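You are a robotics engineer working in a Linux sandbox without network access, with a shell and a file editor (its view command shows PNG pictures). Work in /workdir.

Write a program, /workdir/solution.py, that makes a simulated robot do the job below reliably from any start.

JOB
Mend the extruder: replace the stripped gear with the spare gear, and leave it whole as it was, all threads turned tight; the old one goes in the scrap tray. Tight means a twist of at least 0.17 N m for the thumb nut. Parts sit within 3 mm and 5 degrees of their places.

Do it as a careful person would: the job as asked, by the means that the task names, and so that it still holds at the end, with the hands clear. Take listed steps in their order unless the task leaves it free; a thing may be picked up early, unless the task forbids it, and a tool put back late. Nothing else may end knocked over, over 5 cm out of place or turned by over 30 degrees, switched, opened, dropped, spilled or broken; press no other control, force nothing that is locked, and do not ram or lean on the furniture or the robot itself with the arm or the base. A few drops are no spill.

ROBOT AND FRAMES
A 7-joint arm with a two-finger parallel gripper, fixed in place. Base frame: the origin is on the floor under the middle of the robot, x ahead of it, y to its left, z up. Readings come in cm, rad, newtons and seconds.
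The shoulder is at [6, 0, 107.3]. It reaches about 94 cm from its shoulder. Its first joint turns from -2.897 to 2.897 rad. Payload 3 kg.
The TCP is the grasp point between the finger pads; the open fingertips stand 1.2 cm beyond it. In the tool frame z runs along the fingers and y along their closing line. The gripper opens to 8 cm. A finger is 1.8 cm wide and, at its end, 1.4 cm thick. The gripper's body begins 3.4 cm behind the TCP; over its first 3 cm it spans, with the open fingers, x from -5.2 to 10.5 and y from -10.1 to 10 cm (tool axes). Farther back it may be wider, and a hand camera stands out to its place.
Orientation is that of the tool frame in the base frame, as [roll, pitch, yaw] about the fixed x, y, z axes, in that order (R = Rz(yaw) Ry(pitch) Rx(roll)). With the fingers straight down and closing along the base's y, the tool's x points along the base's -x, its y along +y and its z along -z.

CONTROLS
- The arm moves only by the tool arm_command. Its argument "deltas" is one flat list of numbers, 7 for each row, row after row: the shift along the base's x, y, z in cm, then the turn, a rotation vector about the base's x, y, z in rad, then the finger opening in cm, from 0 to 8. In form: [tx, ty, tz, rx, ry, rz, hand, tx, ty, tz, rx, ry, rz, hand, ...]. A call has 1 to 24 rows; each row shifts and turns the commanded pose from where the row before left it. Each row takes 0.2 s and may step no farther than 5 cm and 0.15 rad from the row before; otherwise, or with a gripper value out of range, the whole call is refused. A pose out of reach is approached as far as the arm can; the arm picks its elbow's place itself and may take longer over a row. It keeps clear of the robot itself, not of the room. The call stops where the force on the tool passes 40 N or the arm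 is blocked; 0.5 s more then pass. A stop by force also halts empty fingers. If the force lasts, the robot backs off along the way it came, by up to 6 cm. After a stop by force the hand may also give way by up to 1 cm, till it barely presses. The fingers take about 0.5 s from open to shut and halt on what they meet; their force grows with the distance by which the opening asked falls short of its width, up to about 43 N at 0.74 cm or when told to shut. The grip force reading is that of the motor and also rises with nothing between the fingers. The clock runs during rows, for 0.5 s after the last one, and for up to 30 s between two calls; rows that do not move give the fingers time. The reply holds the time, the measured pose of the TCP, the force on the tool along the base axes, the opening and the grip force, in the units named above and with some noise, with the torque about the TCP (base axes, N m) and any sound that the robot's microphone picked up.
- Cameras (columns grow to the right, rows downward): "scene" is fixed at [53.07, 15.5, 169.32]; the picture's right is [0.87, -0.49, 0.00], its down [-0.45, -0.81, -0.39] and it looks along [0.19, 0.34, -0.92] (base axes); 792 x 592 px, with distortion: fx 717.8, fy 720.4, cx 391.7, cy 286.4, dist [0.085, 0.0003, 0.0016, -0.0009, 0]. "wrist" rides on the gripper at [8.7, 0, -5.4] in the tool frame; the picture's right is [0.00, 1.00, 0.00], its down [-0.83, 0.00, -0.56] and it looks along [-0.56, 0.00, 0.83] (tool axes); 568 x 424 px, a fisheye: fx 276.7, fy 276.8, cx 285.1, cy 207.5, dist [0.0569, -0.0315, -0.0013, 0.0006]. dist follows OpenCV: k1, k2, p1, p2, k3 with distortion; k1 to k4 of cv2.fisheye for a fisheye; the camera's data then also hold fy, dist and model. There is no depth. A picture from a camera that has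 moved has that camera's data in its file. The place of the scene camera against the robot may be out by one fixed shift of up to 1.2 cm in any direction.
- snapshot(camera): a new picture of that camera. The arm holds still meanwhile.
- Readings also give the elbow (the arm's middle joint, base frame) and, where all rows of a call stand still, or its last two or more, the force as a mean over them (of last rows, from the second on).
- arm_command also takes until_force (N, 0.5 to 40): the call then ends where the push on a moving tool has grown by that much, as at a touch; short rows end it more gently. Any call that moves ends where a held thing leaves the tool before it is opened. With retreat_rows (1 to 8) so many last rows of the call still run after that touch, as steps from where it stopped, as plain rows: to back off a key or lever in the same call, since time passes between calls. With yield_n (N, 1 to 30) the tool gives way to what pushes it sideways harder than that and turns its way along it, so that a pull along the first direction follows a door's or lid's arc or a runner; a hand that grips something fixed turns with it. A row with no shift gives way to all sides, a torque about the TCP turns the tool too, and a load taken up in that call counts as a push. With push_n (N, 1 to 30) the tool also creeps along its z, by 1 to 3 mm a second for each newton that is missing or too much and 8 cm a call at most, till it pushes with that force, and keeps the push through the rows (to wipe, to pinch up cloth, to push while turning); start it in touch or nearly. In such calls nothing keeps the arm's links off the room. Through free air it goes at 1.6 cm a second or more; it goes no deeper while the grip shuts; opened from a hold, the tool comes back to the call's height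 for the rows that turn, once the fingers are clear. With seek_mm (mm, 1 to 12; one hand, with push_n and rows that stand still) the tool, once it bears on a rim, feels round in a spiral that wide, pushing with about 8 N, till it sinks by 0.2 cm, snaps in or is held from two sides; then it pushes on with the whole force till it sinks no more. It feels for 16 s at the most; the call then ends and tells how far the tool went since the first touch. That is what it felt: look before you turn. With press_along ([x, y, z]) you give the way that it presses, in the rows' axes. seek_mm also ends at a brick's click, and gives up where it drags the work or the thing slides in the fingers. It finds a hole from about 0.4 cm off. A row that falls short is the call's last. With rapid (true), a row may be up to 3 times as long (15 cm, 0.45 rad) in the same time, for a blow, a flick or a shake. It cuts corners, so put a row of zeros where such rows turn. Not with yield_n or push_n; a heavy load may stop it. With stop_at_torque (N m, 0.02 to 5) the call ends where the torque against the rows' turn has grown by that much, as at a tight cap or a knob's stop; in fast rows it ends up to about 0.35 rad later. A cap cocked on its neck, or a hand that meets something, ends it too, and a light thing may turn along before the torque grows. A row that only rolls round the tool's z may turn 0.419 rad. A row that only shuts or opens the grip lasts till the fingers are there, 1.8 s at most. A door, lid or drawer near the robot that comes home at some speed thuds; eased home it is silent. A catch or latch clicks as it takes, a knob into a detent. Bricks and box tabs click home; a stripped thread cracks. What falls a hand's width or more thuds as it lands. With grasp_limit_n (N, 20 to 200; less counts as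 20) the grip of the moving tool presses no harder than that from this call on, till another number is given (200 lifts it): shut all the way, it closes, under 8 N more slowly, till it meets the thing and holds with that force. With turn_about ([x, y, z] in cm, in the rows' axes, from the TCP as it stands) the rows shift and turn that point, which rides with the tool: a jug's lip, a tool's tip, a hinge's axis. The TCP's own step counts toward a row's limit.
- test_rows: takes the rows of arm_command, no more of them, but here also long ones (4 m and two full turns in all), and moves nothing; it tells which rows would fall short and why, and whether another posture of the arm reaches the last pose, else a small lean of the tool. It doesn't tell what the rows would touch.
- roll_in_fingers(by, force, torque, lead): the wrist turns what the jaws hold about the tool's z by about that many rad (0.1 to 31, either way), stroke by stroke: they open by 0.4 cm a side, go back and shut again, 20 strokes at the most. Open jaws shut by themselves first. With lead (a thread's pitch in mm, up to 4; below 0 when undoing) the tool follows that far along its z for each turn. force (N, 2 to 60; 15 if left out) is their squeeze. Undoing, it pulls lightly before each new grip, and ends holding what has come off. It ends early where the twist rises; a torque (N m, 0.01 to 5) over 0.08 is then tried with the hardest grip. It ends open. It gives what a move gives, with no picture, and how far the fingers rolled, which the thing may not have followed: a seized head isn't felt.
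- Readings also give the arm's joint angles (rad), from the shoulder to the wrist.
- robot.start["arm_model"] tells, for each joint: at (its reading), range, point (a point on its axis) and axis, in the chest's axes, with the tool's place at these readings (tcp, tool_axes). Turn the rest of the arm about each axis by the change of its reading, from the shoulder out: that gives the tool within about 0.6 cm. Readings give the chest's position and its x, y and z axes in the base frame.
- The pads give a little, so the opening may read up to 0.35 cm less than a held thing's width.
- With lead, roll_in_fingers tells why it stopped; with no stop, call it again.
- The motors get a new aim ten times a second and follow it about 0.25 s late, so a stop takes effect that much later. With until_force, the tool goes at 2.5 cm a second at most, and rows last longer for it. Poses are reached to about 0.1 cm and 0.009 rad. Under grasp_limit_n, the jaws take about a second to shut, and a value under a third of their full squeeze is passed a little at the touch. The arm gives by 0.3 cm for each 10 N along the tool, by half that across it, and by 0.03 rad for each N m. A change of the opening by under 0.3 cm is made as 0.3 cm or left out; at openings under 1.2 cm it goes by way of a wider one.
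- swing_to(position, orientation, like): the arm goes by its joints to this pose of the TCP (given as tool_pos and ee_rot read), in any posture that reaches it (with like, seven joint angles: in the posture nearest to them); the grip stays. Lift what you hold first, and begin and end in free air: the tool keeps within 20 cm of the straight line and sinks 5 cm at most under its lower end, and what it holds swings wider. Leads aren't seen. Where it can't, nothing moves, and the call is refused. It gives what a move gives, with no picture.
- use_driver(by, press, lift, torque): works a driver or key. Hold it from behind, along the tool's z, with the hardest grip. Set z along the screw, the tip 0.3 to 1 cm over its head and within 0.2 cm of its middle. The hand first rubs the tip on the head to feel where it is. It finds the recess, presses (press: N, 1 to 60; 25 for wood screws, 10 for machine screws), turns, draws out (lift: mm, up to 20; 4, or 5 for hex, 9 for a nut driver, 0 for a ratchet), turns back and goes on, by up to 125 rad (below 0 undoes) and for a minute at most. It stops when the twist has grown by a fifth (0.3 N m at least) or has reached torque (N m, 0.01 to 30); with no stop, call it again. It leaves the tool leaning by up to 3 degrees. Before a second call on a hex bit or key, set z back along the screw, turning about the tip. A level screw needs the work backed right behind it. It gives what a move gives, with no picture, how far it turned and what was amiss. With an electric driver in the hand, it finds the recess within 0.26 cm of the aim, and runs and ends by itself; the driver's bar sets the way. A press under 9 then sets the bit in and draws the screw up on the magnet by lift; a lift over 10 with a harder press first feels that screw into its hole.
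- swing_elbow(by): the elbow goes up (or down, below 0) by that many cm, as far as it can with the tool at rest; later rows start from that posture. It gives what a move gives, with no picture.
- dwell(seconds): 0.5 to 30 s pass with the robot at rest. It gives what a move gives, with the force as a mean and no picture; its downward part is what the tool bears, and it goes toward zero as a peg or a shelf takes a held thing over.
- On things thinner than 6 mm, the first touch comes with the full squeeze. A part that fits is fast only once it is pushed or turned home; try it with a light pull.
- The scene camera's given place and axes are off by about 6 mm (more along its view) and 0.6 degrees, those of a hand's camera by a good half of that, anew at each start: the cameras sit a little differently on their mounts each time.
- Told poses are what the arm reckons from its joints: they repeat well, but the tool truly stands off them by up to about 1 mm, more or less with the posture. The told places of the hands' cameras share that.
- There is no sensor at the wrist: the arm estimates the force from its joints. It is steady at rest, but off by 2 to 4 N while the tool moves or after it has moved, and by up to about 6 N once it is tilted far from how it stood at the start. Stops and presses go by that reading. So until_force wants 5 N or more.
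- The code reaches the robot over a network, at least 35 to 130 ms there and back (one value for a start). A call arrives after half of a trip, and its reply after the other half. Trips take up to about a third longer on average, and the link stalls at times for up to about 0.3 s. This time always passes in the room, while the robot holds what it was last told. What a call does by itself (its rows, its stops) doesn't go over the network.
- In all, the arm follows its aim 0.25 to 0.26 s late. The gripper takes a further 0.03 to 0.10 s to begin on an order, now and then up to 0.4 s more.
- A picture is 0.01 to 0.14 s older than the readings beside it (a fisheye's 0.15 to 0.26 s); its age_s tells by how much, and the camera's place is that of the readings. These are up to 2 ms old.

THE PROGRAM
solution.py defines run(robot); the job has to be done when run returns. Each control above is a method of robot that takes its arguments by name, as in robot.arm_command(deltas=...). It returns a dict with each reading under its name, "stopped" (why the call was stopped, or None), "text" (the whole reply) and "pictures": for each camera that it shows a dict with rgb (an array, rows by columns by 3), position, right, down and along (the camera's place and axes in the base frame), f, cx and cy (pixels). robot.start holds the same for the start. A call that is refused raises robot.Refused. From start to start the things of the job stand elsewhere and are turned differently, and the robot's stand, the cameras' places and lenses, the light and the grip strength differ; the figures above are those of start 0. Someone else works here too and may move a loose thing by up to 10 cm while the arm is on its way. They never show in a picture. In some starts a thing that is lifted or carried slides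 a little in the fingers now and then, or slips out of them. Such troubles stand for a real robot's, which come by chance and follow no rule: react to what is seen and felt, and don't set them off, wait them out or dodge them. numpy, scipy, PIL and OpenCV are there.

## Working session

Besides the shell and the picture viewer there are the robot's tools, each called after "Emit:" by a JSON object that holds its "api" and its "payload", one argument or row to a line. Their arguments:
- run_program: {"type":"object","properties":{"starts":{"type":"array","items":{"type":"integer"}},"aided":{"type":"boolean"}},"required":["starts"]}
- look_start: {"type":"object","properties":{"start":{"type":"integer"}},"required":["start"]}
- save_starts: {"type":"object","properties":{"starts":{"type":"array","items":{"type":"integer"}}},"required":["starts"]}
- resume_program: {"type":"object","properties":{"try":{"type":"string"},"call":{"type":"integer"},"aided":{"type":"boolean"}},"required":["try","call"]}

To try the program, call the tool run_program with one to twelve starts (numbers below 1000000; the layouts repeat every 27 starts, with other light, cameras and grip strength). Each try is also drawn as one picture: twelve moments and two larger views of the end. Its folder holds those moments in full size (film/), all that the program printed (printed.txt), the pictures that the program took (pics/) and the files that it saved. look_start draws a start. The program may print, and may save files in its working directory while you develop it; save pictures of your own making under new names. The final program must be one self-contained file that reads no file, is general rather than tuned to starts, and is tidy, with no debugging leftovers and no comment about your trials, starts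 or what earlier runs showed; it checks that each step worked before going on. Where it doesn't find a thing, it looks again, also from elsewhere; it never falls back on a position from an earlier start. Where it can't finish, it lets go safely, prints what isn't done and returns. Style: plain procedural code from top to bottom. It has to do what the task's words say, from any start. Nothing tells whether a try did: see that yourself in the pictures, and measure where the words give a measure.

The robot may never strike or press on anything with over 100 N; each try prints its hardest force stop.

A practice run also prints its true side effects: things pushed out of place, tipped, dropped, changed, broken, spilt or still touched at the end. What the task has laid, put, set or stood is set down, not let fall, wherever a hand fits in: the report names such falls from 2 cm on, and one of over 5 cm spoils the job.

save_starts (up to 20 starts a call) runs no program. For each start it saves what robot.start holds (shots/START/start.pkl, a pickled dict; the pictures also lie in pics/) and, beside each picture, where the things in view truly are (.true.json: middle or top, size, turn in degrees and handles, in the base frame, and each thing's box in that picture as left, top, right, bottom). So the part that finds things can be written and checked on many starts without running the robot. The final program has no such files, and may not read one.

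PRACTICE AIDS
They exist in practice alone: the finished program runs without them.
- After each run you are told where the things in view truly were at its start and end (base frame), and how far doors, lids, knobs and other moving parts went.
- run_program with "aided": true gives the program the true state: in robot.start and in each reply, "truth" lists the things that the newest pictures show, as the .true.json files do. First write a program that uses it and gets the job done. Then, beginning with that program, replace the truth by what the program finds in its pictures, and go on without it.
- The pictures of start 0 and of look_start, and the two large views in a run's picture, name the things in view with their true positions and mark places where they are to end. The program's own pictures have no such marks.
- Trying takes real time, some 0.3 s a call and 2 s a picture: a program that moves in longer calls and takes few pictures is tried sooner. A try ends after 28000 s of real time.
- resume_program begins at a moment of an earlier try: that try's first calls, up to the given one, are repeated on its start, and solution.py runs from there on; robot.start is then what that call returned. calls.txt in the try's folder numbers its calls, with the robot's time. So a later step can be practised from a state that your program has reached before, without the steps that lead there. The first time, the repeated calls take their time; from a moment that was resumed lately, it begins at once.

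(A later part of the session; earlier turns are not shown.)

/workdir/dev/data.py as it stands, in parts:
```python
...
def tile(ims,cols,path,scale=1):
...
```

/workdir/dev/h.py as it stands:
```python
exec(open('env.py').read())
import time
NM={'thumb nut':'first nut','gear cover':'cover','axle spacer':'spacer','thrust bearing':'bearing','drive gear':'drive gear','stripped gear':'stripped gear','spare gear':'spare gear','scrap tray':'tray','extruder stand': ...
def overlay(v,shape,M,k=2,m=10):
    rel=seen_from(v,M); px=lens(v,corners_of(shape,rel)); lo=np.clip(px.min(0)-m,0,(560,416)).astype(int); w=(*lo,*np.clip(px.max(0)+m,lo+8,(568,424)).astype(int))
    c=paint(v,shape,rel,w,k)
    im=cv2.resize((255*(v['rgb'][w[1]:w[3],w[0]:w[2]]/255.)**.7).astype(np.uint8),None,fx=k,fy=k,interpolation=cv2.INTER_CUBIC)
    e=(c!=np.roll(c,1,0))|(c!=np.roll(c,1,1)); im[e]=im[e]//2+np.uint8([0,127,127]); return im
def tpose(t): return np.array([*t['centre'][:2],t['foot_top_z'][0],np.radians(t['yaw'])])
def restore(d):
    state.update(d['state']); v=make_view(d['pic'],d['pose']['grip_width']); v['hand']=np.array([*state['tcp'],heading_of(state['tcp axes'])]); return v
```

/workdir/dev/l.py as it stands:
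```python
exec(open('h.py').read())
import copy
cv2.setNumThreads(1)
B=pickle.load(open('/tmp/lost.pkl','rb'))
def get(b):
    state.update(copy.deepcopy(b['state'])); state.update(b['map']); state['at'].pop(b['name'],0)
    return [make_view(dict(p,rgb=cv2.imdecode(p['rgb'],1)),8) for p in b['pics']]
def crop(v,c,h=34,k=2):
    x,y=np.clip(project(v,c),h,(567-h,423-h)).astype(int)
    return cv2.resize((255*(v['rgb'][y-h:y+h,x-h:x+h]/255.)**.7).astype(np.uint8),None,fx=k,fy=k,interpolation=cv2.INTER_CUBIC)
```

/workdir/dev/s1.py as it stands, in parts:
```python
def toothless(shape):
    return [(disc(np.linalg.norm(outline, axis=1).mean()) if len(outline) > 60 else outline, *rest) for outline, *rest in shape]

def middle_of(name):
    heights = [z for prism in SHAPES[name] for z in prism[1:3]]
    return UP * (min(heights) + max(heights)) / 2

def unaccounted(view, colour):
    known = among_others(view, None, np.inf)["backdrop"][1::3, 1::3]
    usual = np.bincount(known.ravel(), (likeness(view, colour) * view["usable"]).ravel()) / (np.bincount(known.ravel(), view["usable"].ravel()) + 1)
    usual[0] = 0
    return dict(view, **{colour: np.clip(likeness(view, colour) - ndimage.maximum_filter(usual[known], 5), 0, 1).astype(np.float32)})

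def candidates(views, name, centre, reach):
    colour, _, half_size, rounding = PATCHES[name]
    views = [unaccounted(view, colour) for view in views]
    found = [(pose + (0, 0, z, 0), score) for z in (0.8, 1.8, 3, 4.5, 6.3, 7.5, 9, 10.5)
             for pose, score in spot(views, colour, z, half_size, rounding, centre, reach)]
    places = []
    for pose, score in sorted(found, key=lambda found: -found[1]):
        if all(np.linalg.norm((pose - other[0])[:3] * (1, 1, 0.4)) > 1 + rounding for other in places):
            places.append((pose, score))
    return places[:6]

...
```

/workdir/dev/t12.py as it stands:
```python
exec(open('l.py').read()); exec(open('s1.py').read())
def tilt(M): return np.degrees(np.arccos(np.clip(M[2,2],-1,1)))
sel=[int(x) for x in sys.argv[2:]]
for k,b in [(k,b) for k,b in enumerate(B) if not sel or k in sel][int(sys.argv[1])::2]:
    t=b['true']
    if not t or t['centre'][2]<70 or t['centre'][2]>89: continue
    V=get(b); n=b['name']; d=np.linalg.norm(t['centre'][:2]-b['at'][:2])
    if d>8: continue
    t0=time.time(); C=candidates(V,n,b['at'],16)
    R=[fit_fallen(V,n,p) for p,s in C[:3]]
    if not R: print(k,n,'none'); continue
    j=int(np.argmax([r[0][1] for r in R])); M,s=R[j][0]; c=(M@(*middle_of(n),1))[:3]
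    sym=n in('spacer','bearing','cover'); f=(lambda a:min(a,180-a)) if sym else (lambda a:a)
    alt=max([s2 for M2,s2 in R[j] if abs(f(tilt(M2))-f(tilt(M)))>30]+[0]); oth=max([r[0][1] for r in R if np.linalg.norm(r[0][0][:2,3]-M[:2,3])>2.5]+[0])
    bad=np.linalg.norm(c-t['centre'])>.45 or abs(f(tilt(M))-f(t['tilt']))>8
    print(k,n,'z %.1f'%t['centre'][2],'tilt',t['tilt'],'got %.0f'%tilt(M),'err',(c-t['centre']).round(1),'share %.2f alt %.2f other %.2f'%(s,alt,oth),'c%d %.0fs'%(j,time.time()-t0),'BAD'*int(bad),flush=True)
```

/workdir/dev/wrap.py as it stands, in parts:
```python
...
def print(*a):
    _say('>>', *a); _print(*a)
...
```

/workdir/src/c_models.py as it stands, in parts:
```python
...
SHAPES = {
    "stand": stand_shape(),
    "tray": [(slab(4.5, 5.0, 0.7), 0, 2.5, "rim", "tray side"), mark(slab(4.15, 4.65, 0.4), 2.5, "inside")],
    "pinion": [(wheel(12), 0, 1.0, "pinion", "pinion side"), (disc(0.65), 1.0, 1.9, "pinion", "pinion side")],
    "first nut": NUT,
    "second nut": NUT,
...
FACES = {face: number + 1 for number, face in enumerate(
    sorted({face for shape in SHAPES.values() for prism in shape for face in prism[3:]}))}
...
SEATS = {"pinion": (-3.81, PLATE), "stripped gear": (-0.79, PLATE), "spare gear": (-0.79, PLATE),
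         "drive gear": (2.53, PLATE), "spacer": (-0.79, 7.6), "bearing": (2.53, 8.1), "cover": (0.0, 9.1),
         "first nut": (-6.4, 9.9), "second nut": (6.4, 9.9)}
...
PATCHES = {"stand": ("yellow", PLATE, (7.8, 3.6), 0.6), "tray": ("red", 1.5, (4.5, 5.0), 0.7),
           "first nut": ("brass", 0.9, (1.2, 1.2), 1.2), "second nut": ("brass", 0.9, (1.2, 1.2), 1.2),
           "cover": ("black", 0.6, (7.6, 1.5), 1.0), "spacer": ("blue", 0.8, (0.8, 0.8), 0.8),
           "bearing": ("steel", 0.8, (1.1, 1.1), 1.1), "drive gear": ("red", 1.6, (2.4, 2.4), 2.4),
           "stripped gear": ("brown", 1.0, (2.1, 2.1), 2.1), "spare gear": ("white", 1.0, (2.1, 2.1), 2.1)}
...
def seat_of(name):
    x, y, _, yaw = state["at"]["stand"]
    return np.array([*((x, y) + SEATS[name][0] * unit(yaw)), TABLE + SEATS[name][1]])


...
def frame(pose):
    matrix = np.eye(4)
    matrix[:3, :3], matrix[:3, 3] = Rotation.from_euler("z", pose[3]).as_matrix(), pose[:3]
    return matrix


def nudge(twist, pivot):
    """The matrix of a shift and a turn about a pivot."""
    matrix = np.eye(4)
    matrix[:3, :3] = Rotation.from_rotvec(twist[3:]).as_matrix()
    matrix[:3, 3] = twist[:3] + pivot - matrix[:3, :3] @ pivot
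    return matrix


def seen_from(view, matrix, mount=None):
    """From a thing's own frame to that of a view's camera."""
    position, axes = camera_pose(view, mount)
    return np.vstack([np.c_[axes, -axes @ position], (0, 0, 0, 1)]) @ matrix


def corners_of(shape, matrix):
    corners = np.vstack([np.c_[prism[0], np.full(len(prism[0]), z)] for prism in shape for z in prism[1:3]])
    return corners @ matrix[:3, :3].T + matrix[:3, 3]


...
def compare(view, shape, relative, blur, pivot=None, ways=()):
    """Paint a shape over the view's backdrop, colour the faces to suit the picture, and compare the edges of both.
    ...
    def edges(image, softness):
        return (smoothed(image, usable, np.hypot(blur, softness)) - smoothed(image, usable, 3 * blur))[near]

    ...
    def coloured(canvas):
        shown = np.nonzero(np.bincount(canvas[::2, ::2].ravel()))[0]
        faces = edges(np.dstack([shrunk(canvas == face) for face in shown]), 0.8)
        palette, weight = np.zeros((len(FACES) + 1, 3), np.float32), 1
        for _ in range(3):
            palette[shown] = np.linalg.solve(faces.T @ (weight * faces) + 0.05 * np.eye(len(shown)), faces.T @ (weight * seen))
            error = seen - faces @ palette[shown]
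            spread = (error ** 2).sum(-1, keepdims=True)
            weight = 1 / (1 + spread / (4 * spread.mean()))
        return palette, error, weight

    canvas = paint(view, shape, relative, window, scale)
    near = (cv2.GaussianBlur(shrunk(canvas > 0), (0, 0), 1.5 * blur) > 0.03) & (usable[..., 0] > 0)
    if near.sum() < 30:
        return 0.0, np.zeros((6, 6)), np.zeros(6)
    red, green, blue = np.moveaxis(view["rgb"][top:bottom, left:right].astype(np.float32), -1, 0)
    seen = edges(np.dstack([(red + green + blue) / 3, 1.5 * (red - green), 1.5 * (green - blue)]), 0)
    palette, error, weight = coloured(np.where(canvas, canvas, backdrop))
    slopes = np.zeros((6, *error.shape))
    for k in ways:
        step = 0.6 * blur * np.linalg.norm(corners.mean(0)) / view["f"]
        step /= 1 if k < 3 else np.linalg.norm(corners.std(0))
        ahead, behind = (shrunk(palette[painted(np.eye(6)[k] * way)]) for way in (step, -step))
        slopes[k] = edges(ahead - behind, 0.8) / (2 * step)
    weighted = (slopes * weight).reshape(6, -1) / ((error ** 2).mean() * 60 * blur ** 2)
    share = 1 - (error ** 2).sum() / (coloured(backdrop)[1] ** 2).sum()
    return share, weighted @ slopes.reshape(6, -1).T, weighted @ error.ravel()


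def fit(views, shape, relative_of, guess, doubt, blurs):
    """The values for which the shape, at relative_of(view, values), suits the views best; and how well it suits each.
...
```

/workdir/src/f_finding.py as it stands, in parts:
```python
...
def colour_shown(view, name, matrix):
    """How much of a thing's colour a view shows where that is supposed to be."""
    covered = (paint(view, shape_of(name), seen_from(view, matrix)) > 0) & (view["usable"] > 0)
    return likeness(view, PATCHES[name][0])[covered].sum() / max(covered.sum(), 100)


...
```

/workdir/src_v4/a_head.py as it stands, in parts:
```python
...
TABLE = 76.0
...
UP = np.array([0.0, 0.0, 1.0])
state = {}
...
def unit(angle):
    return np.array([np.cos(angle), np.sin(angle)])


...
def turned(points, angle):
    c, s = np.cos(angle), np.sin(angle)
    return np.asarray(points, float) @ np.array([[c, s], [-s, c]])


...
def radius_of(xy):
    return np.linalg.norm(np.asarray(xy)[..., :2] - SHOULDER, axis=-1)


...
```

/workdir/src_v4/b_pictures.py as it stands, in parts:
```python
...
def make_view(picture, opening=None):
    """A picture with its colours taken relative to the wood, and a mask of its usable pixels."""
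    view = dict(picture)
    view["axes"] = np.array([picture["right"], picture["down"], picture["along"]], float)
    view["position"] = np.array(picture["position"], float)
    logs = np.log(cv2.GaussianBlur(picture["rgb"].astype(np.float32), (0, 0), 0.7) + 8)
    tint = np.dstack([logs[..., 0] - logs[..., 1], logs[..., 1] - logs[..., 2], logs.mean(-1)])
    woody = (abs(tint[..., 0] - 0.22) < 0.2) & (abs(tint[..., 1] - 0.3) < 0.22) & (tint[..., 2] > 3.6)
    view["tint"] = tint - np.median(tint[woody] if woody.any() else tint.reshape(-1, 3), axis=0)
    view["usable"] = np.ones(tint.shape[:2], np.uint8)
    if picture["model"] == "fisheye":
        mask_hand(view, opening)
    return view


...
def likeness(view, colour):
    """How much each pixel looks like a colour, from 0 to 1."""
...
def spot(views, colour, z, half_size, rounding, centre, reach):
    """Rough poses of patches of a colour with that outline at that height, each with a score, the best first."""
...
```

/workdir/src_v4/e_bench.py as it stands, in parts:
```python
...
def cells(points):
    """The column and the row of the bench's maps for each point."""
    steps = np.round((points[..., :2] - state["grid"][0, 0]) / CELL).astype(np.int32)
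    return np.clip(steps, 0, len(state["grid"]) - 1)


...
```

```bash
cd /workdir && python3 - <<'EOF'
def sub(p,a,b):
    s=open(p).read(); assert s.count(a)==1,(p,a,s.count(a)); open(p,'w').write(s.replace(a,b))
sub('src/c_models.py','''    red, green, blue = np.moveaxis(view["rgb"][top:bottom, left:right].astype(np.float32), -1, 0)
    seen = edges(np.dstack([(red + green + blue) / 3, 1.5 * (red - green), 1.5 * (green - blue)]), 0)
''','''    seen = edges(view["channels"][top:bottom, left:right], 0)
''')
sub('src/c_models.py','np.zeros((len(FACES) + 1, 3), np.float32), 1','np.zeros((len(FACES) + 1, seen.shape[1]), np.float32), 1')
sub('src/c_models.py','(error ** 2).mean() * 60 * blur','(error ** 2).sum(-1).mean() * 20 * blur')
sub('src/b_pictures.py','''    view["usable"] = np.ones(tint.shape[:2], np.uint8)
''','''    red, green, blue = np.moveaxis(picture["rgb"].astype(np.float32), -1, 0)
    view["channels"] = np.dstack([(red + green + blue) / 3, 1.5 * (red - green), 1.5 * (green - blue)])
    view["usable"] = np.ones(tint.shape[:2], np.uint8)
''')
EOF
cd dev; python3 - <<'EOF'
s=open('s1.py').read()
s=s[:s.index('def candidates(')]+'''
import os
HINT=float(os.environ.get('HINT',100)); MODE=os.environ.get('MODE','like')
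_among=among_others
def among_others(view,name,z):
    v=_among(view,name,z)
    if name in SEATS and HINT:
        extra=likeness(view,PATCHES[name][0])[...,None] if MODE=='like' else 2*view['tint'][...,:2]
        v['channels']=np.dstack([view['channels'],HINT*extra]).astype(np.float32)
    return v

def candidates(views, name, centre, reach):
    colour, _, half_size, rounding = PATCHES[name]
    views = [unaccounted(view, colour) for view in views]
    found = [(pose + (0, 0, z, 0), score) for z in (0.8, 1.8, 3, 4.5, 6.3, 7.5, 9, 10.5)
             for pose, score in spot(views, colour, z, half_size, rounding, centre, reach)
             if state["heights"][tuple(cells(pose)[::-1])] == 0 and radius_of(pose) < 92]
    places = []
    for pose, score in sorted(found, key=lambda found: -found[1]):
        if all(np.linalg.norm((pose - other[0])[:3] * (1, 1, 0.4)) > 1 + rounding for other in places):
            places.append((pose, score))
    return places[:4]

def rested(name, matrix):
    corners = corners_of(SHAPES[name], matrix)
    lowest = corners[corners[:, 2].argmin()]
    if lowest[2] > TABLE + 2: return matrix
    floor = TABLE
    for thing, half, z in (("stand", (8.5, 5), 0.8), ("tray", (4.2, 4.7), 0.4)):
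        pose = state["at"][thing]
        if (abs(turned(lowest[:2] - pose[:2], -pose[3])) < half).all(): floor = TABLE + z
    matrix = matrix.copy(); matrix[2, 3] += floor - lowest[2]
    return matrix

def fit_freely(views, name, matrix, blurs, doubt=(1, 1, 1, .4, .4, .2)):
    middle = middle_of(name)
    twist, shares = fit(views, toothless(SHAPES[name]), lambda view, twist: seen_from(view, matrix @ nudge(twist, middle)),
                        np.zeros(6), np.array(doubt) * (1, 1, 1, 1, 1, name == "cover"), blurs)
    return matrix @ nudge(twist, middle), np.sort(shares)[1:].mean()

def share_of(views, name, matrix, blur):
    return np.sort([compare(view, toothless(SHAPES[name]), seen_from(view, matrix), blur)[0] for view in views])[1:].mean()

def fit_fallen(views, name, place):
    views = [among_others(view, name, place[2]) for view in views]
    middle = middle_of(name)
    tips = [(0, 0), (np.pi, 0)] + [(tilt, way) for tilt in np.radians([45, 90, 135]) for way in np.radians(range(0, 360, 45))]
    if name == "cover": tips = [(0, 0), (.4, 0), (.4, np.pi), (.6, np.pi / 2), (.6, -np.pi / 2)]
    start = frame(place - (*middle, 0))
    if name != "cover": start = fit_freely(views, name, start, (8, 6, 5), (1, 1, 1, 0, 0, 0))[0]
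    starts = [start @ nudge(np.array([0, 0, 0, *(tilt * unit(way + np.pi / 2)), 0]), middle) for tilt, way in tips]
    sh = [share_of(views, name, m, 3.5) for m in starts]
    keep = {0, *np.argsort(sh)[-3:]}
    best = max((fit_freely(views, name, starts[k], (5, 3.5, 3.5, 3.5)) for k in keep), key=lambda r: r[1])[0]
    flip = nudge(np.array([0, 0, 0, 0, np.pi, 0]), middle)
    res = [fit_freely(views, name, m, (3.5, 2, 2, 1.2))[0] for m in (best, best @ flip)]
    res = [(m, share_of(views, name, rested(name, m), 1.2)) for m in res]
    return sorted(res, key=lambda r: -r[1])
'''
open('s1.py','w').write(s)
s=open('t12.py').read()
s=s.replace("if d>8: continue","if d>8 or np.linalg.norm(t['centre'][:2]-seat_of(n)[:2])<.5 or 'cover' in n: continue")
open('t12.py','w').write(s)
EOF
export OMP_NUM_THREADS=1 OPENBLAS_NUM_THREADS=1
cat > r12.sh <<'EOF'
(python3 t12.py 0 $@ > /tmp/a.txt 2>&1 & python3 t12.py 1 $@ > /tmp/b.txt 2>&1; wait); cat /tmp/a.txt /tmp/b.txt | sed 's/first //;s/second //' | sort -k2,2 -s
EOF
HINT=100 bash r12.sh
```

```text
30 bearing z 76.4 tilt 0 got 1 err [-0.  -0.   0.2] share 0.84 alt 0.00 other 0.16 c0 3s 
42 bearing z 76.8 tilt 158 got 18 err [ 0.  -0.   0.1] share 0.74 alt 0.00 other 0.27 c1 3s 
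62 bearing z 77.1 tilt 90 got 53 err [2.1 0.3 2.8] share 0.19 alt 0.00 other 0.00 c0 2s BAD
73 bearing z 77.0 tilt 39 got 133 err [13.4 13.4  0.8] share 0.28 alt 0.00 other 0.13 c0 4s BAD
6 drive gear z 77.4 tilt 170 got 169 err [-0.  -0.1  0. ] share 0.82 alt 0.33 other 0.00 c0 3s 
32 drive gear z 77.5 tilt 30 got 32 err [-0.1 -0.  -0. ] share 0.75 alt 0.70 other 0.00 c0 3s 
44 drive gear z 77.2 tilt 180 got 179 err [ 0.  -0.1  0. ] share 0.81 alt 0.35 other 0.00 c0 2s 
64 drive gear z 77.2 tilt 0 got 1 err [ 0.   0.1 -0.1] share 0.77 alt 0.70 other 0.29 c0 5s 
74 drive gear z 77.3 tilt 175 got 174 err [-0.  -0.1 -0. ] share 0.82 alt 0.35 other 0.00 c0 3s 
67 drive gear z 86.4 tilt 39 got 43 err [-0.1  0.   0.1] share 0.49 alt 0.27 other 0.14 c0 9s 
75 drive gear z 77.3 tilt 175 got 173 err [-0.1 -0.1 -0. ] share 0.81 alt 0.31 other 0.00 c0 3s 
26 nut z 76.7 tilt 0 got 1 err [-0.1  0.   0.1] share 0.88 alt 0.77 other 0.33 c0 4s 
36 nut z 77.2 tilt 90 got 93 err [-0.1  0.   0. ] share 0.79 alt 0.00 other 0.34 c0 5s 
38 nut z 76.7 tilt 0 got 1 err [ 0.  -0.   0.1] share 0.91 alt 0.81 other 0.32 c0 5s 
48 nut z 76.7 tilt 0 got 2 err [ 0.1 -0.   0.1] share 0.89 alt 0.76 other 0.24 c0 4s 
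80 nut z 76.7 tilt 0 got 4 err [-0.1  0.1  0.1] share 0.90 alt 0.74 other 0.31 c0 5s 
88 nut z 76.7 tilt 0 got 4 err [ 0.   0.  -0.1] share 0.84 alt 0.73 other 0.33 c0 4s 
96 nut z 77.2 tilt 90 got 87 err [-0.1  0.  -0.1] share 0.78 alt 0.00 other 0.29 c0 4s 
1 nut z 76.7 tilt 0 got 3 err [-0. -0. -0.] share 0.86 alt 0.77 other 0.25 c0 5s 
9 nut z 76.7 tilt 0 got 5 err [0.2 0.1 0. ] share 0.81 alt 0.72 other 0.27 c0 4s 
27 nut z 76.7 tilt 0 got 3 err [-0.  0. -0.] share 0.83 alt 0.79 other 0.37 c0 4s 
49 nut z 76.7 tilt 0 got 2 err [-0.1 -0.   0.1] share 0.92 alt 0.82 other 0.32 c0 4s 
57 nut z 76.7 tilt 0 got 2 err [-0.1  0.2 -0. ] share 0.87 alt 0.80 other 0.40 c0 5s 
69 nut z 76.7 tilt 0 got 5 err [ 0.  0. -0.] share 0.70 alt 0.65 other 0.18 c0 4s 
79 nut z 77.0 tilt 180 got 165 err [ 0.4 -0.   1.9] share 0.22 alt 0.17 other 0.13 c0 3s BAD
89 nut z 77.2 tilt 58 got 60 err [-0.   0.1 -0. ] share 0.80 alt 0.69 other 0.36 c0 4s 
97 nut z 77.2 tilt 90 got 89 err [-0.1  0.  -0. ] share 0.84 alt 0.00 other 0.12 c0 5s 
99 nut z 76.7 tilt 0 got 1 err [-0.  -0.1  0.1] share 0.89 alt 0.77 other 0.26 c0 5s 
101 nut z 76.7 tilt 0 got 177 err [ 1.3 14.2  8.3] share 0.29 alt 0.26 other 0.23 c0 6s BAD
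60 spacer z 76.6 tilt 90 got 89 err [-0.1  0.1  0. ] share 0.74 alt 0.00 other 0.40 c0 5s 
72 spacer z 82.3 tilt 0 got 2 err [ 0.1 -0.1 -0. ] share 0.80 alt 0.00 other 0.16 c0 4s 
29 spacer z 76.7 tilt 0 got 5 err [ 0.  -0.1 -0. ] share 0.80 alt 0.00 other 0.13 c0 5s 
83 spacer z 76.7 tilt 180 got 2 err [ 0.   0.  -0.1] share 0.84 alt 0.00 other 0.31 c0 4s 
91 spacer z 83.2 tilt 0 got 2 err [-0.   0.1  0. ] share 0.78 alt 0.00 other 0.18 c0 4s 
8 spare gear z 83.9 tilt 98 got 83 err [15.6  6.9  2.2] share 0.40 alt 0.00 other 0.22 c0 7s BAD
34 spare gear z 77.0 tilt 0 got 1 err [-0.1  0.   0. ] share 0.83 alt 0.28 other 0.35 c0 6s 
47 spare gear z 77.0 tilt 0 got 0 err [ 0.  -0.1  0. ] share 0.78 alt 0.31 other 0.28 c0 6s 
87 spare gear z 77.5 tilt 162 got 153 err [-0.  -0.1  0.1] share 0.53 alt 0.51 other 0.25 c0 7s BAD
95 spare gear z 77.4 tilt 138 got 42 err [-0.  -0.7  0.8] share 0.52 alt 0.45 other 0.09 c0 7s BAD
46 stripped gear z 77.0 tilt 0 got 1 err [-0.  -0.1 -0.2] share 0.59 alt 0.14 other 0.00 c0 2s 
66 stripped gear z 77.4 tilt 138 got 131 err [-0.   0.1  0.2] share 0.67 alt 0.44 other 0.14 c0 5s 
7 stripped gear z 84.6 tilt 90 got 90 err [-0.1 -0.   0. ] share 0.28 alt 0.00 other 0.06 c0 6s 
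45 stripped gear z 77.0 tilt 0 got 3 err [-0.  -0.1 -0.2] share 0.47 alt 0.15 other 0.00 c0 2s 
77 stripped gear z 77.4 tilt 138 got 133 err [-0.1 -0.   0.1] share 0.45 alt 0.39 other 0.14 c0 7s 
```

```bash
cd /workdir/dev && cat > t13.py <<'EOF'
exec(open('l.py').read()); exec(open('s1.py').read())
ims=[]
for k in map(int,sys.argv[1:]):
    b=B[k]; V=get(b); n=b['name']; c=b['true']['centre']; col=PATCHES[n][0]
    for v in V[:4]:
        u=unaccounted(v,col)
        ims+= [crop(v,c,40,2),crop(dict(v,rgb=np.dstack([likeness(v,col),u[col],u[col]])*255),c,40,2)]
tile(ims,8,'/tmp/m.jpg')
EOF
python3 t13.py 62 73 101 8 87 77
```

```text
(no output)
```

View /tmp/m.jpg

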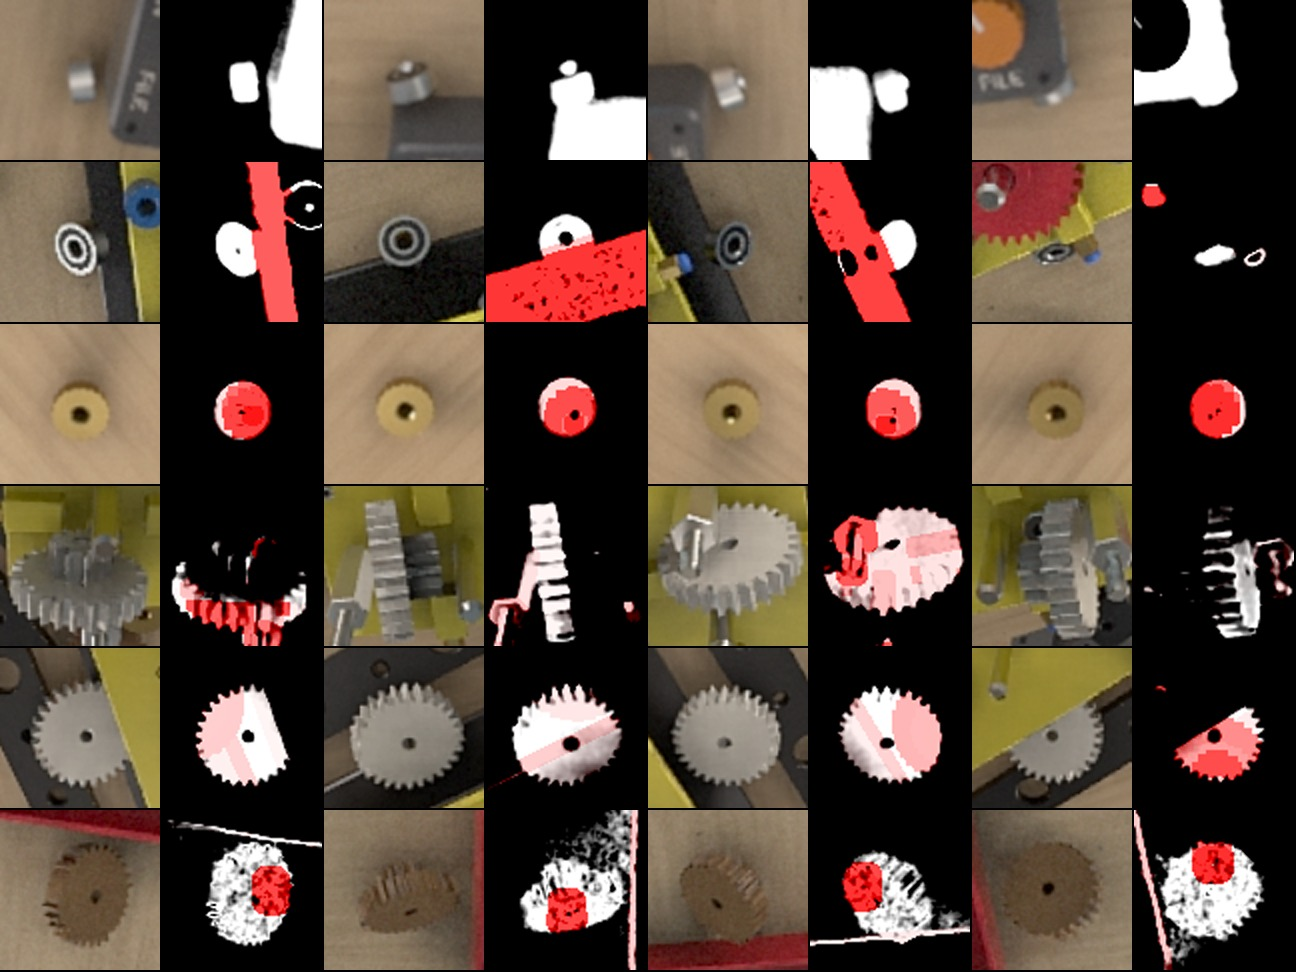

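```bash
cd /workdir/dev && python3 - <<'EOF'
s=open('s1.py').read()
s=s.replace('''    heights = [z for prism in SHAPES[name] for z in prism[1:3]]
    return UP * (min(heights) + max(heights)) / 2
''','''    _, low, high, _, _ = max(SHAPES[name], key=lambda prism: prism[0].max())
    return UP * (low + high) / 2
''')
s=s.replace("rested(name, m), 1.2)","rested(name, m), 2)").replace("(3.5, 2, 2, 1.2))[0]","(3.5, 2, 2, 2))[0]")
s+='''
def fit_on_seat(views, name):
    seat = seat_of(name); yaw = state["at"]["stand"][3]
    views = [among_others(view, name, seat[2] + 2.5) for view in views]
    starts = [frame((*(seat + z * UP), yaw)) for z in (0, 0.5, 1, 1.5, 2)]
    start = max(starts, key=lambda m: share_of(views, name, m, 3.5))
    m = fit_freely(views, name, start, (3.5, 2, 2), (.1, .1, .5, .02, .02, .02))[0]
    return m, share_of(views, name, m, 2), np.mean([colour_shown(v, name, m) for v in views])
'''
open('s1.py','w').write(s)
EOF
cat > t14.py <<'EOF'
exec(open('l.py').read()); exec(open('s1.py').read())
for k,b in list(enumerate(B))[int(sys.argv[1])::2]:
    t=b['true']
    if not t or 'cover' not in b['name'] and b['run'] in('015_start17','015_start61','015_start55','015_start76','015_start52') and 'nut' not in b['name']: continue
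    V=get(b); n=b['name']; on=np.linalg.norm(t['centre'][:2]-seat_of(n)[:2])<.5
    if np.linalg.norm(b['at'][:2]-seat_of(n)[:2])>9 or t['centre'][2]>89: continue
    m,s,c=fit_on_seat(V,n)
    print(n.replace('first ','').replace('second ',''),k,'ON' if on else 'off','%.2f colour %.2f'%(s,c),'z %.2f true %.1f'%(m[2,3],t['foot_top_z'][0]) if on else '',(m[:2,3]-seat_of(n)[:2]).round(2) if on else '')
EOF
export OMP_NUM_THREADS=1 OPENBLAS_NUM_THREADS=1
(python3 t14.py 0 > /tmp/a.txt 2>&1 & python3 t14.py 1 > /tmp/b.txt 2>&1; wait); cat /tmp/a.txt /tmp/b.txt | sort | grep ON; cat /tmp/a.txt /tmp/b.txt | grep off | sort | awk '{printf "%s;",$0}'; echo; bash r12.sh 95 87 32 64 8 45 46 66 77 7 73 | cut -c1-120
python3 - <<'EOF'
exec(open('l.py').read()); exec(open('s1.py').read())
b=B[73]; V=get(b); print(b['true']['centre'],candidates(V,b['name'],b['at'],16)); print(state['heights'][tuple(cells(np.array(b['true']['centre']))[::-1])])
EOF
```

```text
bearing 84 ON 0.83 colour 0.70 z 84.15 true 84.1 [0.05 0.  ]
bearing 92 ON 0.86 colour 0.70 z 84.16 true 84.1 [-0.   -0.05]
cover 28 ON 0.56 colour 0.77 z 85.02 true 85.1 [-0.02 -0.02]
cover 58 ON 0.61 colour 0.80 z 85.02 true 85.1 [-0.01 -0.01]
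drive gear 85 ON 0.50 colour 0.80 z 81.54 true 81.6 [0.02 0.02]
drive gear 93 ON 0.51 colour 0.82 z 81.54 true 81.6 [ 0.05 -0.  ]
nut 0 ON 0.90 colour 0.85 z 86.44 true 86.5 [-0.   -0.02]
nut 39 ON 0.86 colour 0.87 z 86.52 true 86.5 [ 0.02 -0.01]
nut 56 ON 0.85 colour 0.86 z 86.46 true 86.5 [-0.03  0.04]
nut 68 ON 0.86 colour 0.84 z 86.47 true 86.5 [-0.01 -0.02]
spacer 41 ON 0.62 colour 0.70 z 83.64 true 83.6 [-0.02 -0.05]
stripped gear 33 ON 0.51 colour 0.52 z 81.43 true 81.6 [ 0.03 -0.  ]
stripped gear 94 ON 0.49 colour 0.54 z 81.41 true 81.6 [0.01 0.05]
bearing 30 off 0.08 colour 0.09  ;bearing 42 off -0.77 colour 0.07  ;bearing 61 off 0.21 colour 0.09  ;bearing 73 off 0.16 colour 0.08  ;cover 40 off -1.64 colour 0.08  ;cover 70 off -1.14 colour 0.04  ;cover 81 off -1.28 colour 0.04  ;cover 90 off -0.88 colour 0.04  ;drive gear 31 off -0.22 colour 0.00  ;drive gear 43 off -0.60 colour 0.00  ;drive gear 63 off -0.41 colour 0.00  ;drive gear 67 off 0.07 colour 0.52  ;drive gear 74 off -0.26 colour 0.00  ;nut 1 off -0.36 colour 0.00  ;nut 100 off -1.01 colour 0.00  ;nut 26 off -0.04 colour 0.00  ;nut 27 off -0.58 colour 0.01  ;nut 35 off -0.72 colour 0.35  ;nut 37 off -0.53 colour 0.00  ;nut 48 off -1.07 colour 0.27  ;nut 49 off 0.08 colour 0.00  ;nut 57 off -0.41 colour 0.00  ;nut 69 off -0.48 colour 0.00  ;nut 78 off -2.22 colour 0.00  ;nut 80 off -0.16 colour 0.01  ;nut 88 off -0.16 colour 0.00  ;nut 89 off 0.20 colour 0.11  ;nut 9 off -0.02 colour 0.00  ;nut 96 off -0.54 colour 0.26  ;nut 97 off -0.72 colour 0.39  ;nut 98 off -0.33 colour 0.03  ;spacer 29 off -0.46 colour 0.00  ;spacer 59 off -0.56 colour 0.00  ;spacer 72 off -0.03 colour 0.00  ;spacer 82 off 0.12 colour 0.00  ;spacer 91 off -0.03 colour 0.00  ;spare gear 34 off -0.78 colour 0.01  ;spare gear 47 off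 -1.76 colour 0.00  ;spare gear 87 off -0.70 colour 0.00  ;spare gear 95 off -0.95 colour 0.01  ;stripped gear 45 off -1.67 colour 0.00  ;stripped gear 65 off -1.10 colour 0.00  ;stripped gear 76 off -0.93 colour 0.00  ;stripped gear 86 off -1.02 colour 0.00  ;
73 bearing z 77.0 tilt 39 got 132 err [13.4 13.4  0.8] share 0.36 alt 0.00 other 0.23 c0 4s BAD
32 drive gear z 77.5 tilt 30 got 31 err [-0.1 -0.2  0.2] share 0.89 alt 0.87 other 0.00 c0 4s 
64 drive gear z 77.2 tilt 0 got 1 err [-0.   0.1  0.2] share 0.91 alt 0.85 other 0.24 c0 6s 
95 spare gear z 77.4 tilt 138 got 138 err [-0.  -0.3  0.4] share 0.96 alt 0.82 other 0.27 c0 7s BAD
8 spare gear z 83.9 tilt 98 got 91 err [ 0.4 -0.8  0.7] share 0.34 alt 0.00 other 0.19 c1 7s BAD
87 spare gear z 77.5 tilt 162 got 159 err [0.1 0.1 0.5] share 0.84 alt 0.81 other 0.38 c0 7s BAD
7 stripped gear z 84.6 tilt 90 got 92 err [-0.5  0.3 -0. ] share 0.50 alt 0.00 other 0.18 c0 6s BAD
46 stripped gear z 77.0 tilt 0 got 1 err [-0.  -0.1 -0.7] share 0.83 alt 0.26 other 0.00 c0 3s BAD
66 stripped gear z 77.4 tilt 138 got 131 err [-0.3  0.4  0.5] share 0.85 alt 0.77 other 0.22 c0 6s BAD
77 stripped gear z 77.4 tilt 138 got 134 err [0.1 0.3 0.4] share 0.71 alt 0.63 other 0.33 c0 8s BAD
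45 stripped gear z 77.0 tilt 0 got 3 err [ 0.  -0.1 -0.7] share 0.70 alt 0.21 other 0.00 c0 3s BAD
[61.6, 43.0, 77.0] [(array([74.4 , 56.46, 77.8 ,  0.  ]), np.float32(0.64733416)), (array([71.2 , 56.46, 85.  ,  0.  ]), np.float32(0.64477235)), (array([54.4 , 26.06, 86.5 ,  0.  ]), np.float32(0.568012)), (array([61.2 , 42.86, 76.8 ,  0.  ]), np.float32(0.55562776))]
0.0
```

```bash
cd /workdir && ls && wc -l src/*.py && cat build.sh && cat src/a_head.py src/b_pictures.py
```

```text
__pycache__
build.sh
dev
pics
runs
shots
solution.py
src
src_v0
src_v1
src_v2
src_v3
src_v4
start0
summ.py
   52 src/a_head.py
  132 src/b_pictures.py
  265 src/c_models.py
  141 src/d_motion.py
  219 src/e_bench.py
  130 src/f_finding.py
  245 src/g_handling.py
   46 src/z_run.py
 1230 total
#!/bin/bash
# build.sh [experiment file]  -> solution.py with dev wrapper;  build.sh final -> clean
cd /workdir
if [ "$1" = final ]; then cat src/*.py > solution.py
elif [ -n "$1" ]; then cat src/[a-y]_*.py "$@" dev/wrap.py > solution.py
else cat src/*.py dev/wrap.py > solution.py; fi
python3 -m py_compile solution.py && wc -l solution.py
"""Mend the extruder: take it apart, scrap the stripped gear, build it up again with the spare.

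Lengths are in cm, angles in rad, places in the robot's base frame. A pose is (x, y, z, yaw).
A heading is the direction in which the hand camera faces while the fingers point down.
"""
import cv2
import numpy as np
from scipy import ndimage
from scipy.spatial.transform import Rotation

TABLE = 76.0
SHOULDER = np.array([6.0, 0.0])
PLATE = 5.6                    # top of the stand's yellow plate over the table
CARRY = 91.0                   # at this height of the TCP a held part clears the extruder
UP = np.array([0.0, 0.0, 1.0])

state = {}


class Trouble(Exception):
    """The job cannot go on."""


class Mishap(Exception):
    """A step went wrong and has to be done again."""


def unit(angle):
    return np.array([np.cos(angle), np.sin(angle)])


def wrap(angle, period=2 * np.pi):
    return (angle + period / 2) % period - period / 2


def turned(points, angle):
    c, s = np.cos(angle), np.sin(angle)
    return np.asarray(points, float) @ np.array([[c, s], [-s, c]])


def bearing_of(xy):
    xy = np.asarray(xy)
    return np.arctan2(xy[..., 1] - SHOULDER[1], xy[..., 0] - SHOULDER[0])


def radius_of(xy):
    return np.linalg.norm(np.asarray(xy)[..., :2] - SHOULDER, axis=-1)


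def polar(radius, bearing, z):
    return np.array([*(SHOULDER + radius * unit(bearing)), z])


# ---------------------------------------------------------------- pictures

def make_view(picture, opening=None):
    """A picture with its colours taken relative to the wood, and a mask of its usable pixels."""
    view = dict(picture)
    view["axes"] = np.array([picture["right"], picture["down"], picture["along"]], float)
    view["position"] = np.array(picture["position"], float)
    logs = np.log(cv2.GaussianBlur(picture["rgb"].astype(np.float32), (0, 0), 0.7) + 8)
    tint = np.dstack([logs[..., 0] - logs[..., 1], logs[..., 1] - logs[..., 2], logs.mean(-1)])
    woody = (abs(tint[..., 0] - 0.22) < 0.2) & (abs(tint[..., 1] - 0.3) < 0.22) & (tint[..., 2] > 3.6)
    view["tint"] = tint - np.median(tint[woody] if woody.any() else tint.reshape(-1, 3), axis=0)
    red, green, blue = np.moveaxis(picture["rgb"].astype(np.float32), -1, 0)
    view["channels"] = np.dstack([(red + green + blue) / 3, 1.5 * (red - green), 1.5 * (green - blue)])
    view["usable"] = np.ones(tint.shape[:2], np.uint8)
    view["backdrop"] = np.zeros(3 * np.array(tint.shape[:2]), np.uint8)
    if picture["model"] == "fisheye":
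        mask_hand(view, opening)
    return view


def lens(view, q):
    """Pixels of points that are given in the camera's own frame."""
    k = view["dist"]
    if view["model"] == "fisheye":
        r = np.hypot(q[..., 0], q[..., 1]) + 1e-9
        angle = np.minimum(np.arctan2(r, q[..., 2]), 1.5)
        a2 = angle * angle
        scale = angle * (1 + a2 * (k[0] + a2 * (k[1] + a2 * (k[2] + a2 * k[3])))) / r
        x, y = q[..., 0] * scale, q[..., 1] * scale
    else:
        depth = np.maximum(q[..., 2], 1.0)
        x, y = np.clip(q[..., 0] / depth, -1.2, 1.2), np.clip(q[..., 1] / depth, -1.2, 1.2)
        r2 = x * x + y * y
        scale = 1 + r2 * (k[0] + r2 * (k[1] + r2 * k[4]))
        x, y = (x * scale + 2 * k[2] * x * y + k[3] * (r2 + 2 * x * x),
                y * scale + k[2] * (r2 + 2 * y * y) + 2 * k[3] * x * y)
    return np.stack([view["f"] * x + view["cx"], view["fy"] * y + view["cy"]], -1)


def camera_pose(view, mount=None):
    """The camera's place and axes; the hand camera's are corrected by the error of its mount."""
    if view["model"] != "fisheye":
        return view["position"], view["axes"]
    mount = state["mount"] if mount is None else mount
    return (view["position"] + mount[:3] @ view["axes"],
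            Rotation.from_rotvec(mount[3:]).as_matrix() @ view["axes"])


def project(view, points, mount=None):
    position, axes = camera_pose(view, mount)
    return lens(view, (np.asarray(points, float) - position) @ axes.T)


def mask_hand(view, opening):
    """Take the fingers, the gripper's body and the dark corners out of the usable pixels."""
    rows, columns = np.indices(view["usable"].shape)
    off_axis = np.hypot(columns - view["cx"], rows - view["cy"]) / view["f"]
    view["usable"][off_axis > 1.04] = 0
    hand = [[(x, y, -3.7) for x in (-9, 4.1) for y in (side, side + 1)] for side in range(-14, 14)]
    for side in (-1, 1):
        pad = [(x, side * (opening / 2 + y), z) for x in (-1.1, 1.1) for y in (-0.1, 1.7) for z in (-1.3, 1.4)]
        link = [(x, side * (opening / 2 + y), z) for x in (-1.4, 1.4)
                for y, z in ((0.9, -0.6), (1.8, 0.4), (4.9, -2.0), (5.2, -4.0), (1.2, -4.0))]
        hand += [pad, link]
    for corners in hand:
        q = (np.array(corners) - state["camera place"]) @ state["camera axes"].T - state["mount"][:3]
        cv2.fillConvexPoly(view["usable"], cv2.convexHull(lens(view, q).astype(np.int32)), 0)


def likeness(view, colour):
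    """How much each pixel looks like a colour, from 0 to 1."""
    if colour not in view:
        warm, yellow, light = np.moveaxis(view["tint"], -1, 0)
        limits = {
            "wood": [(0.1 - abs(warm - 0.02)) / 0.03, (0.17 - abs(yellow - 0.04)) / 0.05, (light + 0.95) / 0.2],
            "yellow": [(yellow - 0.3) / 0.2, (0.08 - warm) / 0.08],
            "red": [(warm - 0.45) / 0.3, (0.15 - yellow) / 0.2],
            "black": [(-0.7 - light) / 0.3, (0.1 - yellow) / 0.15, (0.15 - warm) / 0.15],
            "white": [(-0.2 - warm - yellow) / 0.1, (warm + 0.32) / 0.08, (light + 0.25) / 0.3],
            "blue": [(-0.6 - warm - yellow) / 0.3],
            "brass": [(yellow - 0.12) / 0.12, (0.35 - warm) / 0.1],
            "steel": [(-0.1 - warm - yellow) / 0.15, (0.9 + warm + yellow) / 0.2],
            "brown": [(warm - 0.05) / 0.06, (0.55 - warm) / 0.1, (0.25 - yellow) / 0.1, (-0.3 - light) / 0.25],
        }[colour]
        view[colour] = np.clip(np.min(limits, axis=0), 0, 1).astype(np.float32)
    return view[colour]


def plan_view(view, image, grid, z):
    """An image laid out on a level grid of places at height z, and where it could be seen."""
    pixels = project(view, np.dstack([grid, np.full(grid.shape[:2], z)])).astype(np.float32)
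    seen = cv2.remap(view["usable"], pixels[..., 0], pixels[..., 1], cv2.INTER_NEAREST)
    return cv2.remap(image, pixels[..., 0], pixels[..., 1], cv2.INTER_LINEAR), seen.astype(np.float32)


def colour_map(views, colour, grid, z):
    """The mean likeness to a colour, over the views that show each place."""
    maps = [plan_view(view, likeness(view, colour), grid, z) for view in views]
    return sum(value * seen for value, seen in maps) / np.maximum(sum(seen for _, seen in maps), 1)


def make_grid(centre, half, cell):
    steps = np.arange(-round(half / cell), round(half / cell) + 1) * cell
    return np.dstack(np.meshgrid(centre[0] + steps, centre[1] + steps))


def mean_within(values, stencil):
    return cv2.filter2D(values, -1, (stencil / stencil.sum()).astype(np.float32), borderType=cv2.BORDER_CONSTANT)


def smoothed(image, weight, sigma):
    """An image blurred over its weighted pixels alone."""
    blurred = cv2.GaussianBlur(image * weight, (0, 0), sigma).reshape(image.shape)
    return blurred / (cv2.GaussianBlur(weight, (0, 0), sigma).reshape(weight.shape) + 1e-6)


def spot(views, colour, z, half_size, rounding, centre, reach):
    """Rough poses of patches of a colour with that outline at that height, each with a score, the best first."""
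    cell = 0.4
    grid = make_grid(centre, reach, cell)
    found = colour_map(views, colour, grid, TABLE + z)
    yaws = np.radians(np.arange(0, 180, 5)) if max(half_size) > rounding else [0.0]
    scores = []
    for yaw in yaws:
        local = abs(turned(make_grid((0, 0), np.hypot(*half_size) + 2.5, cell), -yaw))
        outside = np.linalg.norm(np.maximum(local - half_size + rounding, 0), axis=-1) - rounding
        scores.append(mean_within(found, outside < 0) - 1.5 * mean_within(found, abs(outside - 1.4) < 0.8))
    best, turn = np.max(scores, 0), np.argmax(scores, 0)
    peaks = np.argwhere((best == ndimage.maximum_filter(best, 11)) & (best > 0.15))
    spots = [(np.array([*grid[row, column], TABLE, yaws[turn[row, column]]]), best[row, column]) for row, column in peaks]
    return sorted(spots, key=lambda found: -found[1])[:4]
```

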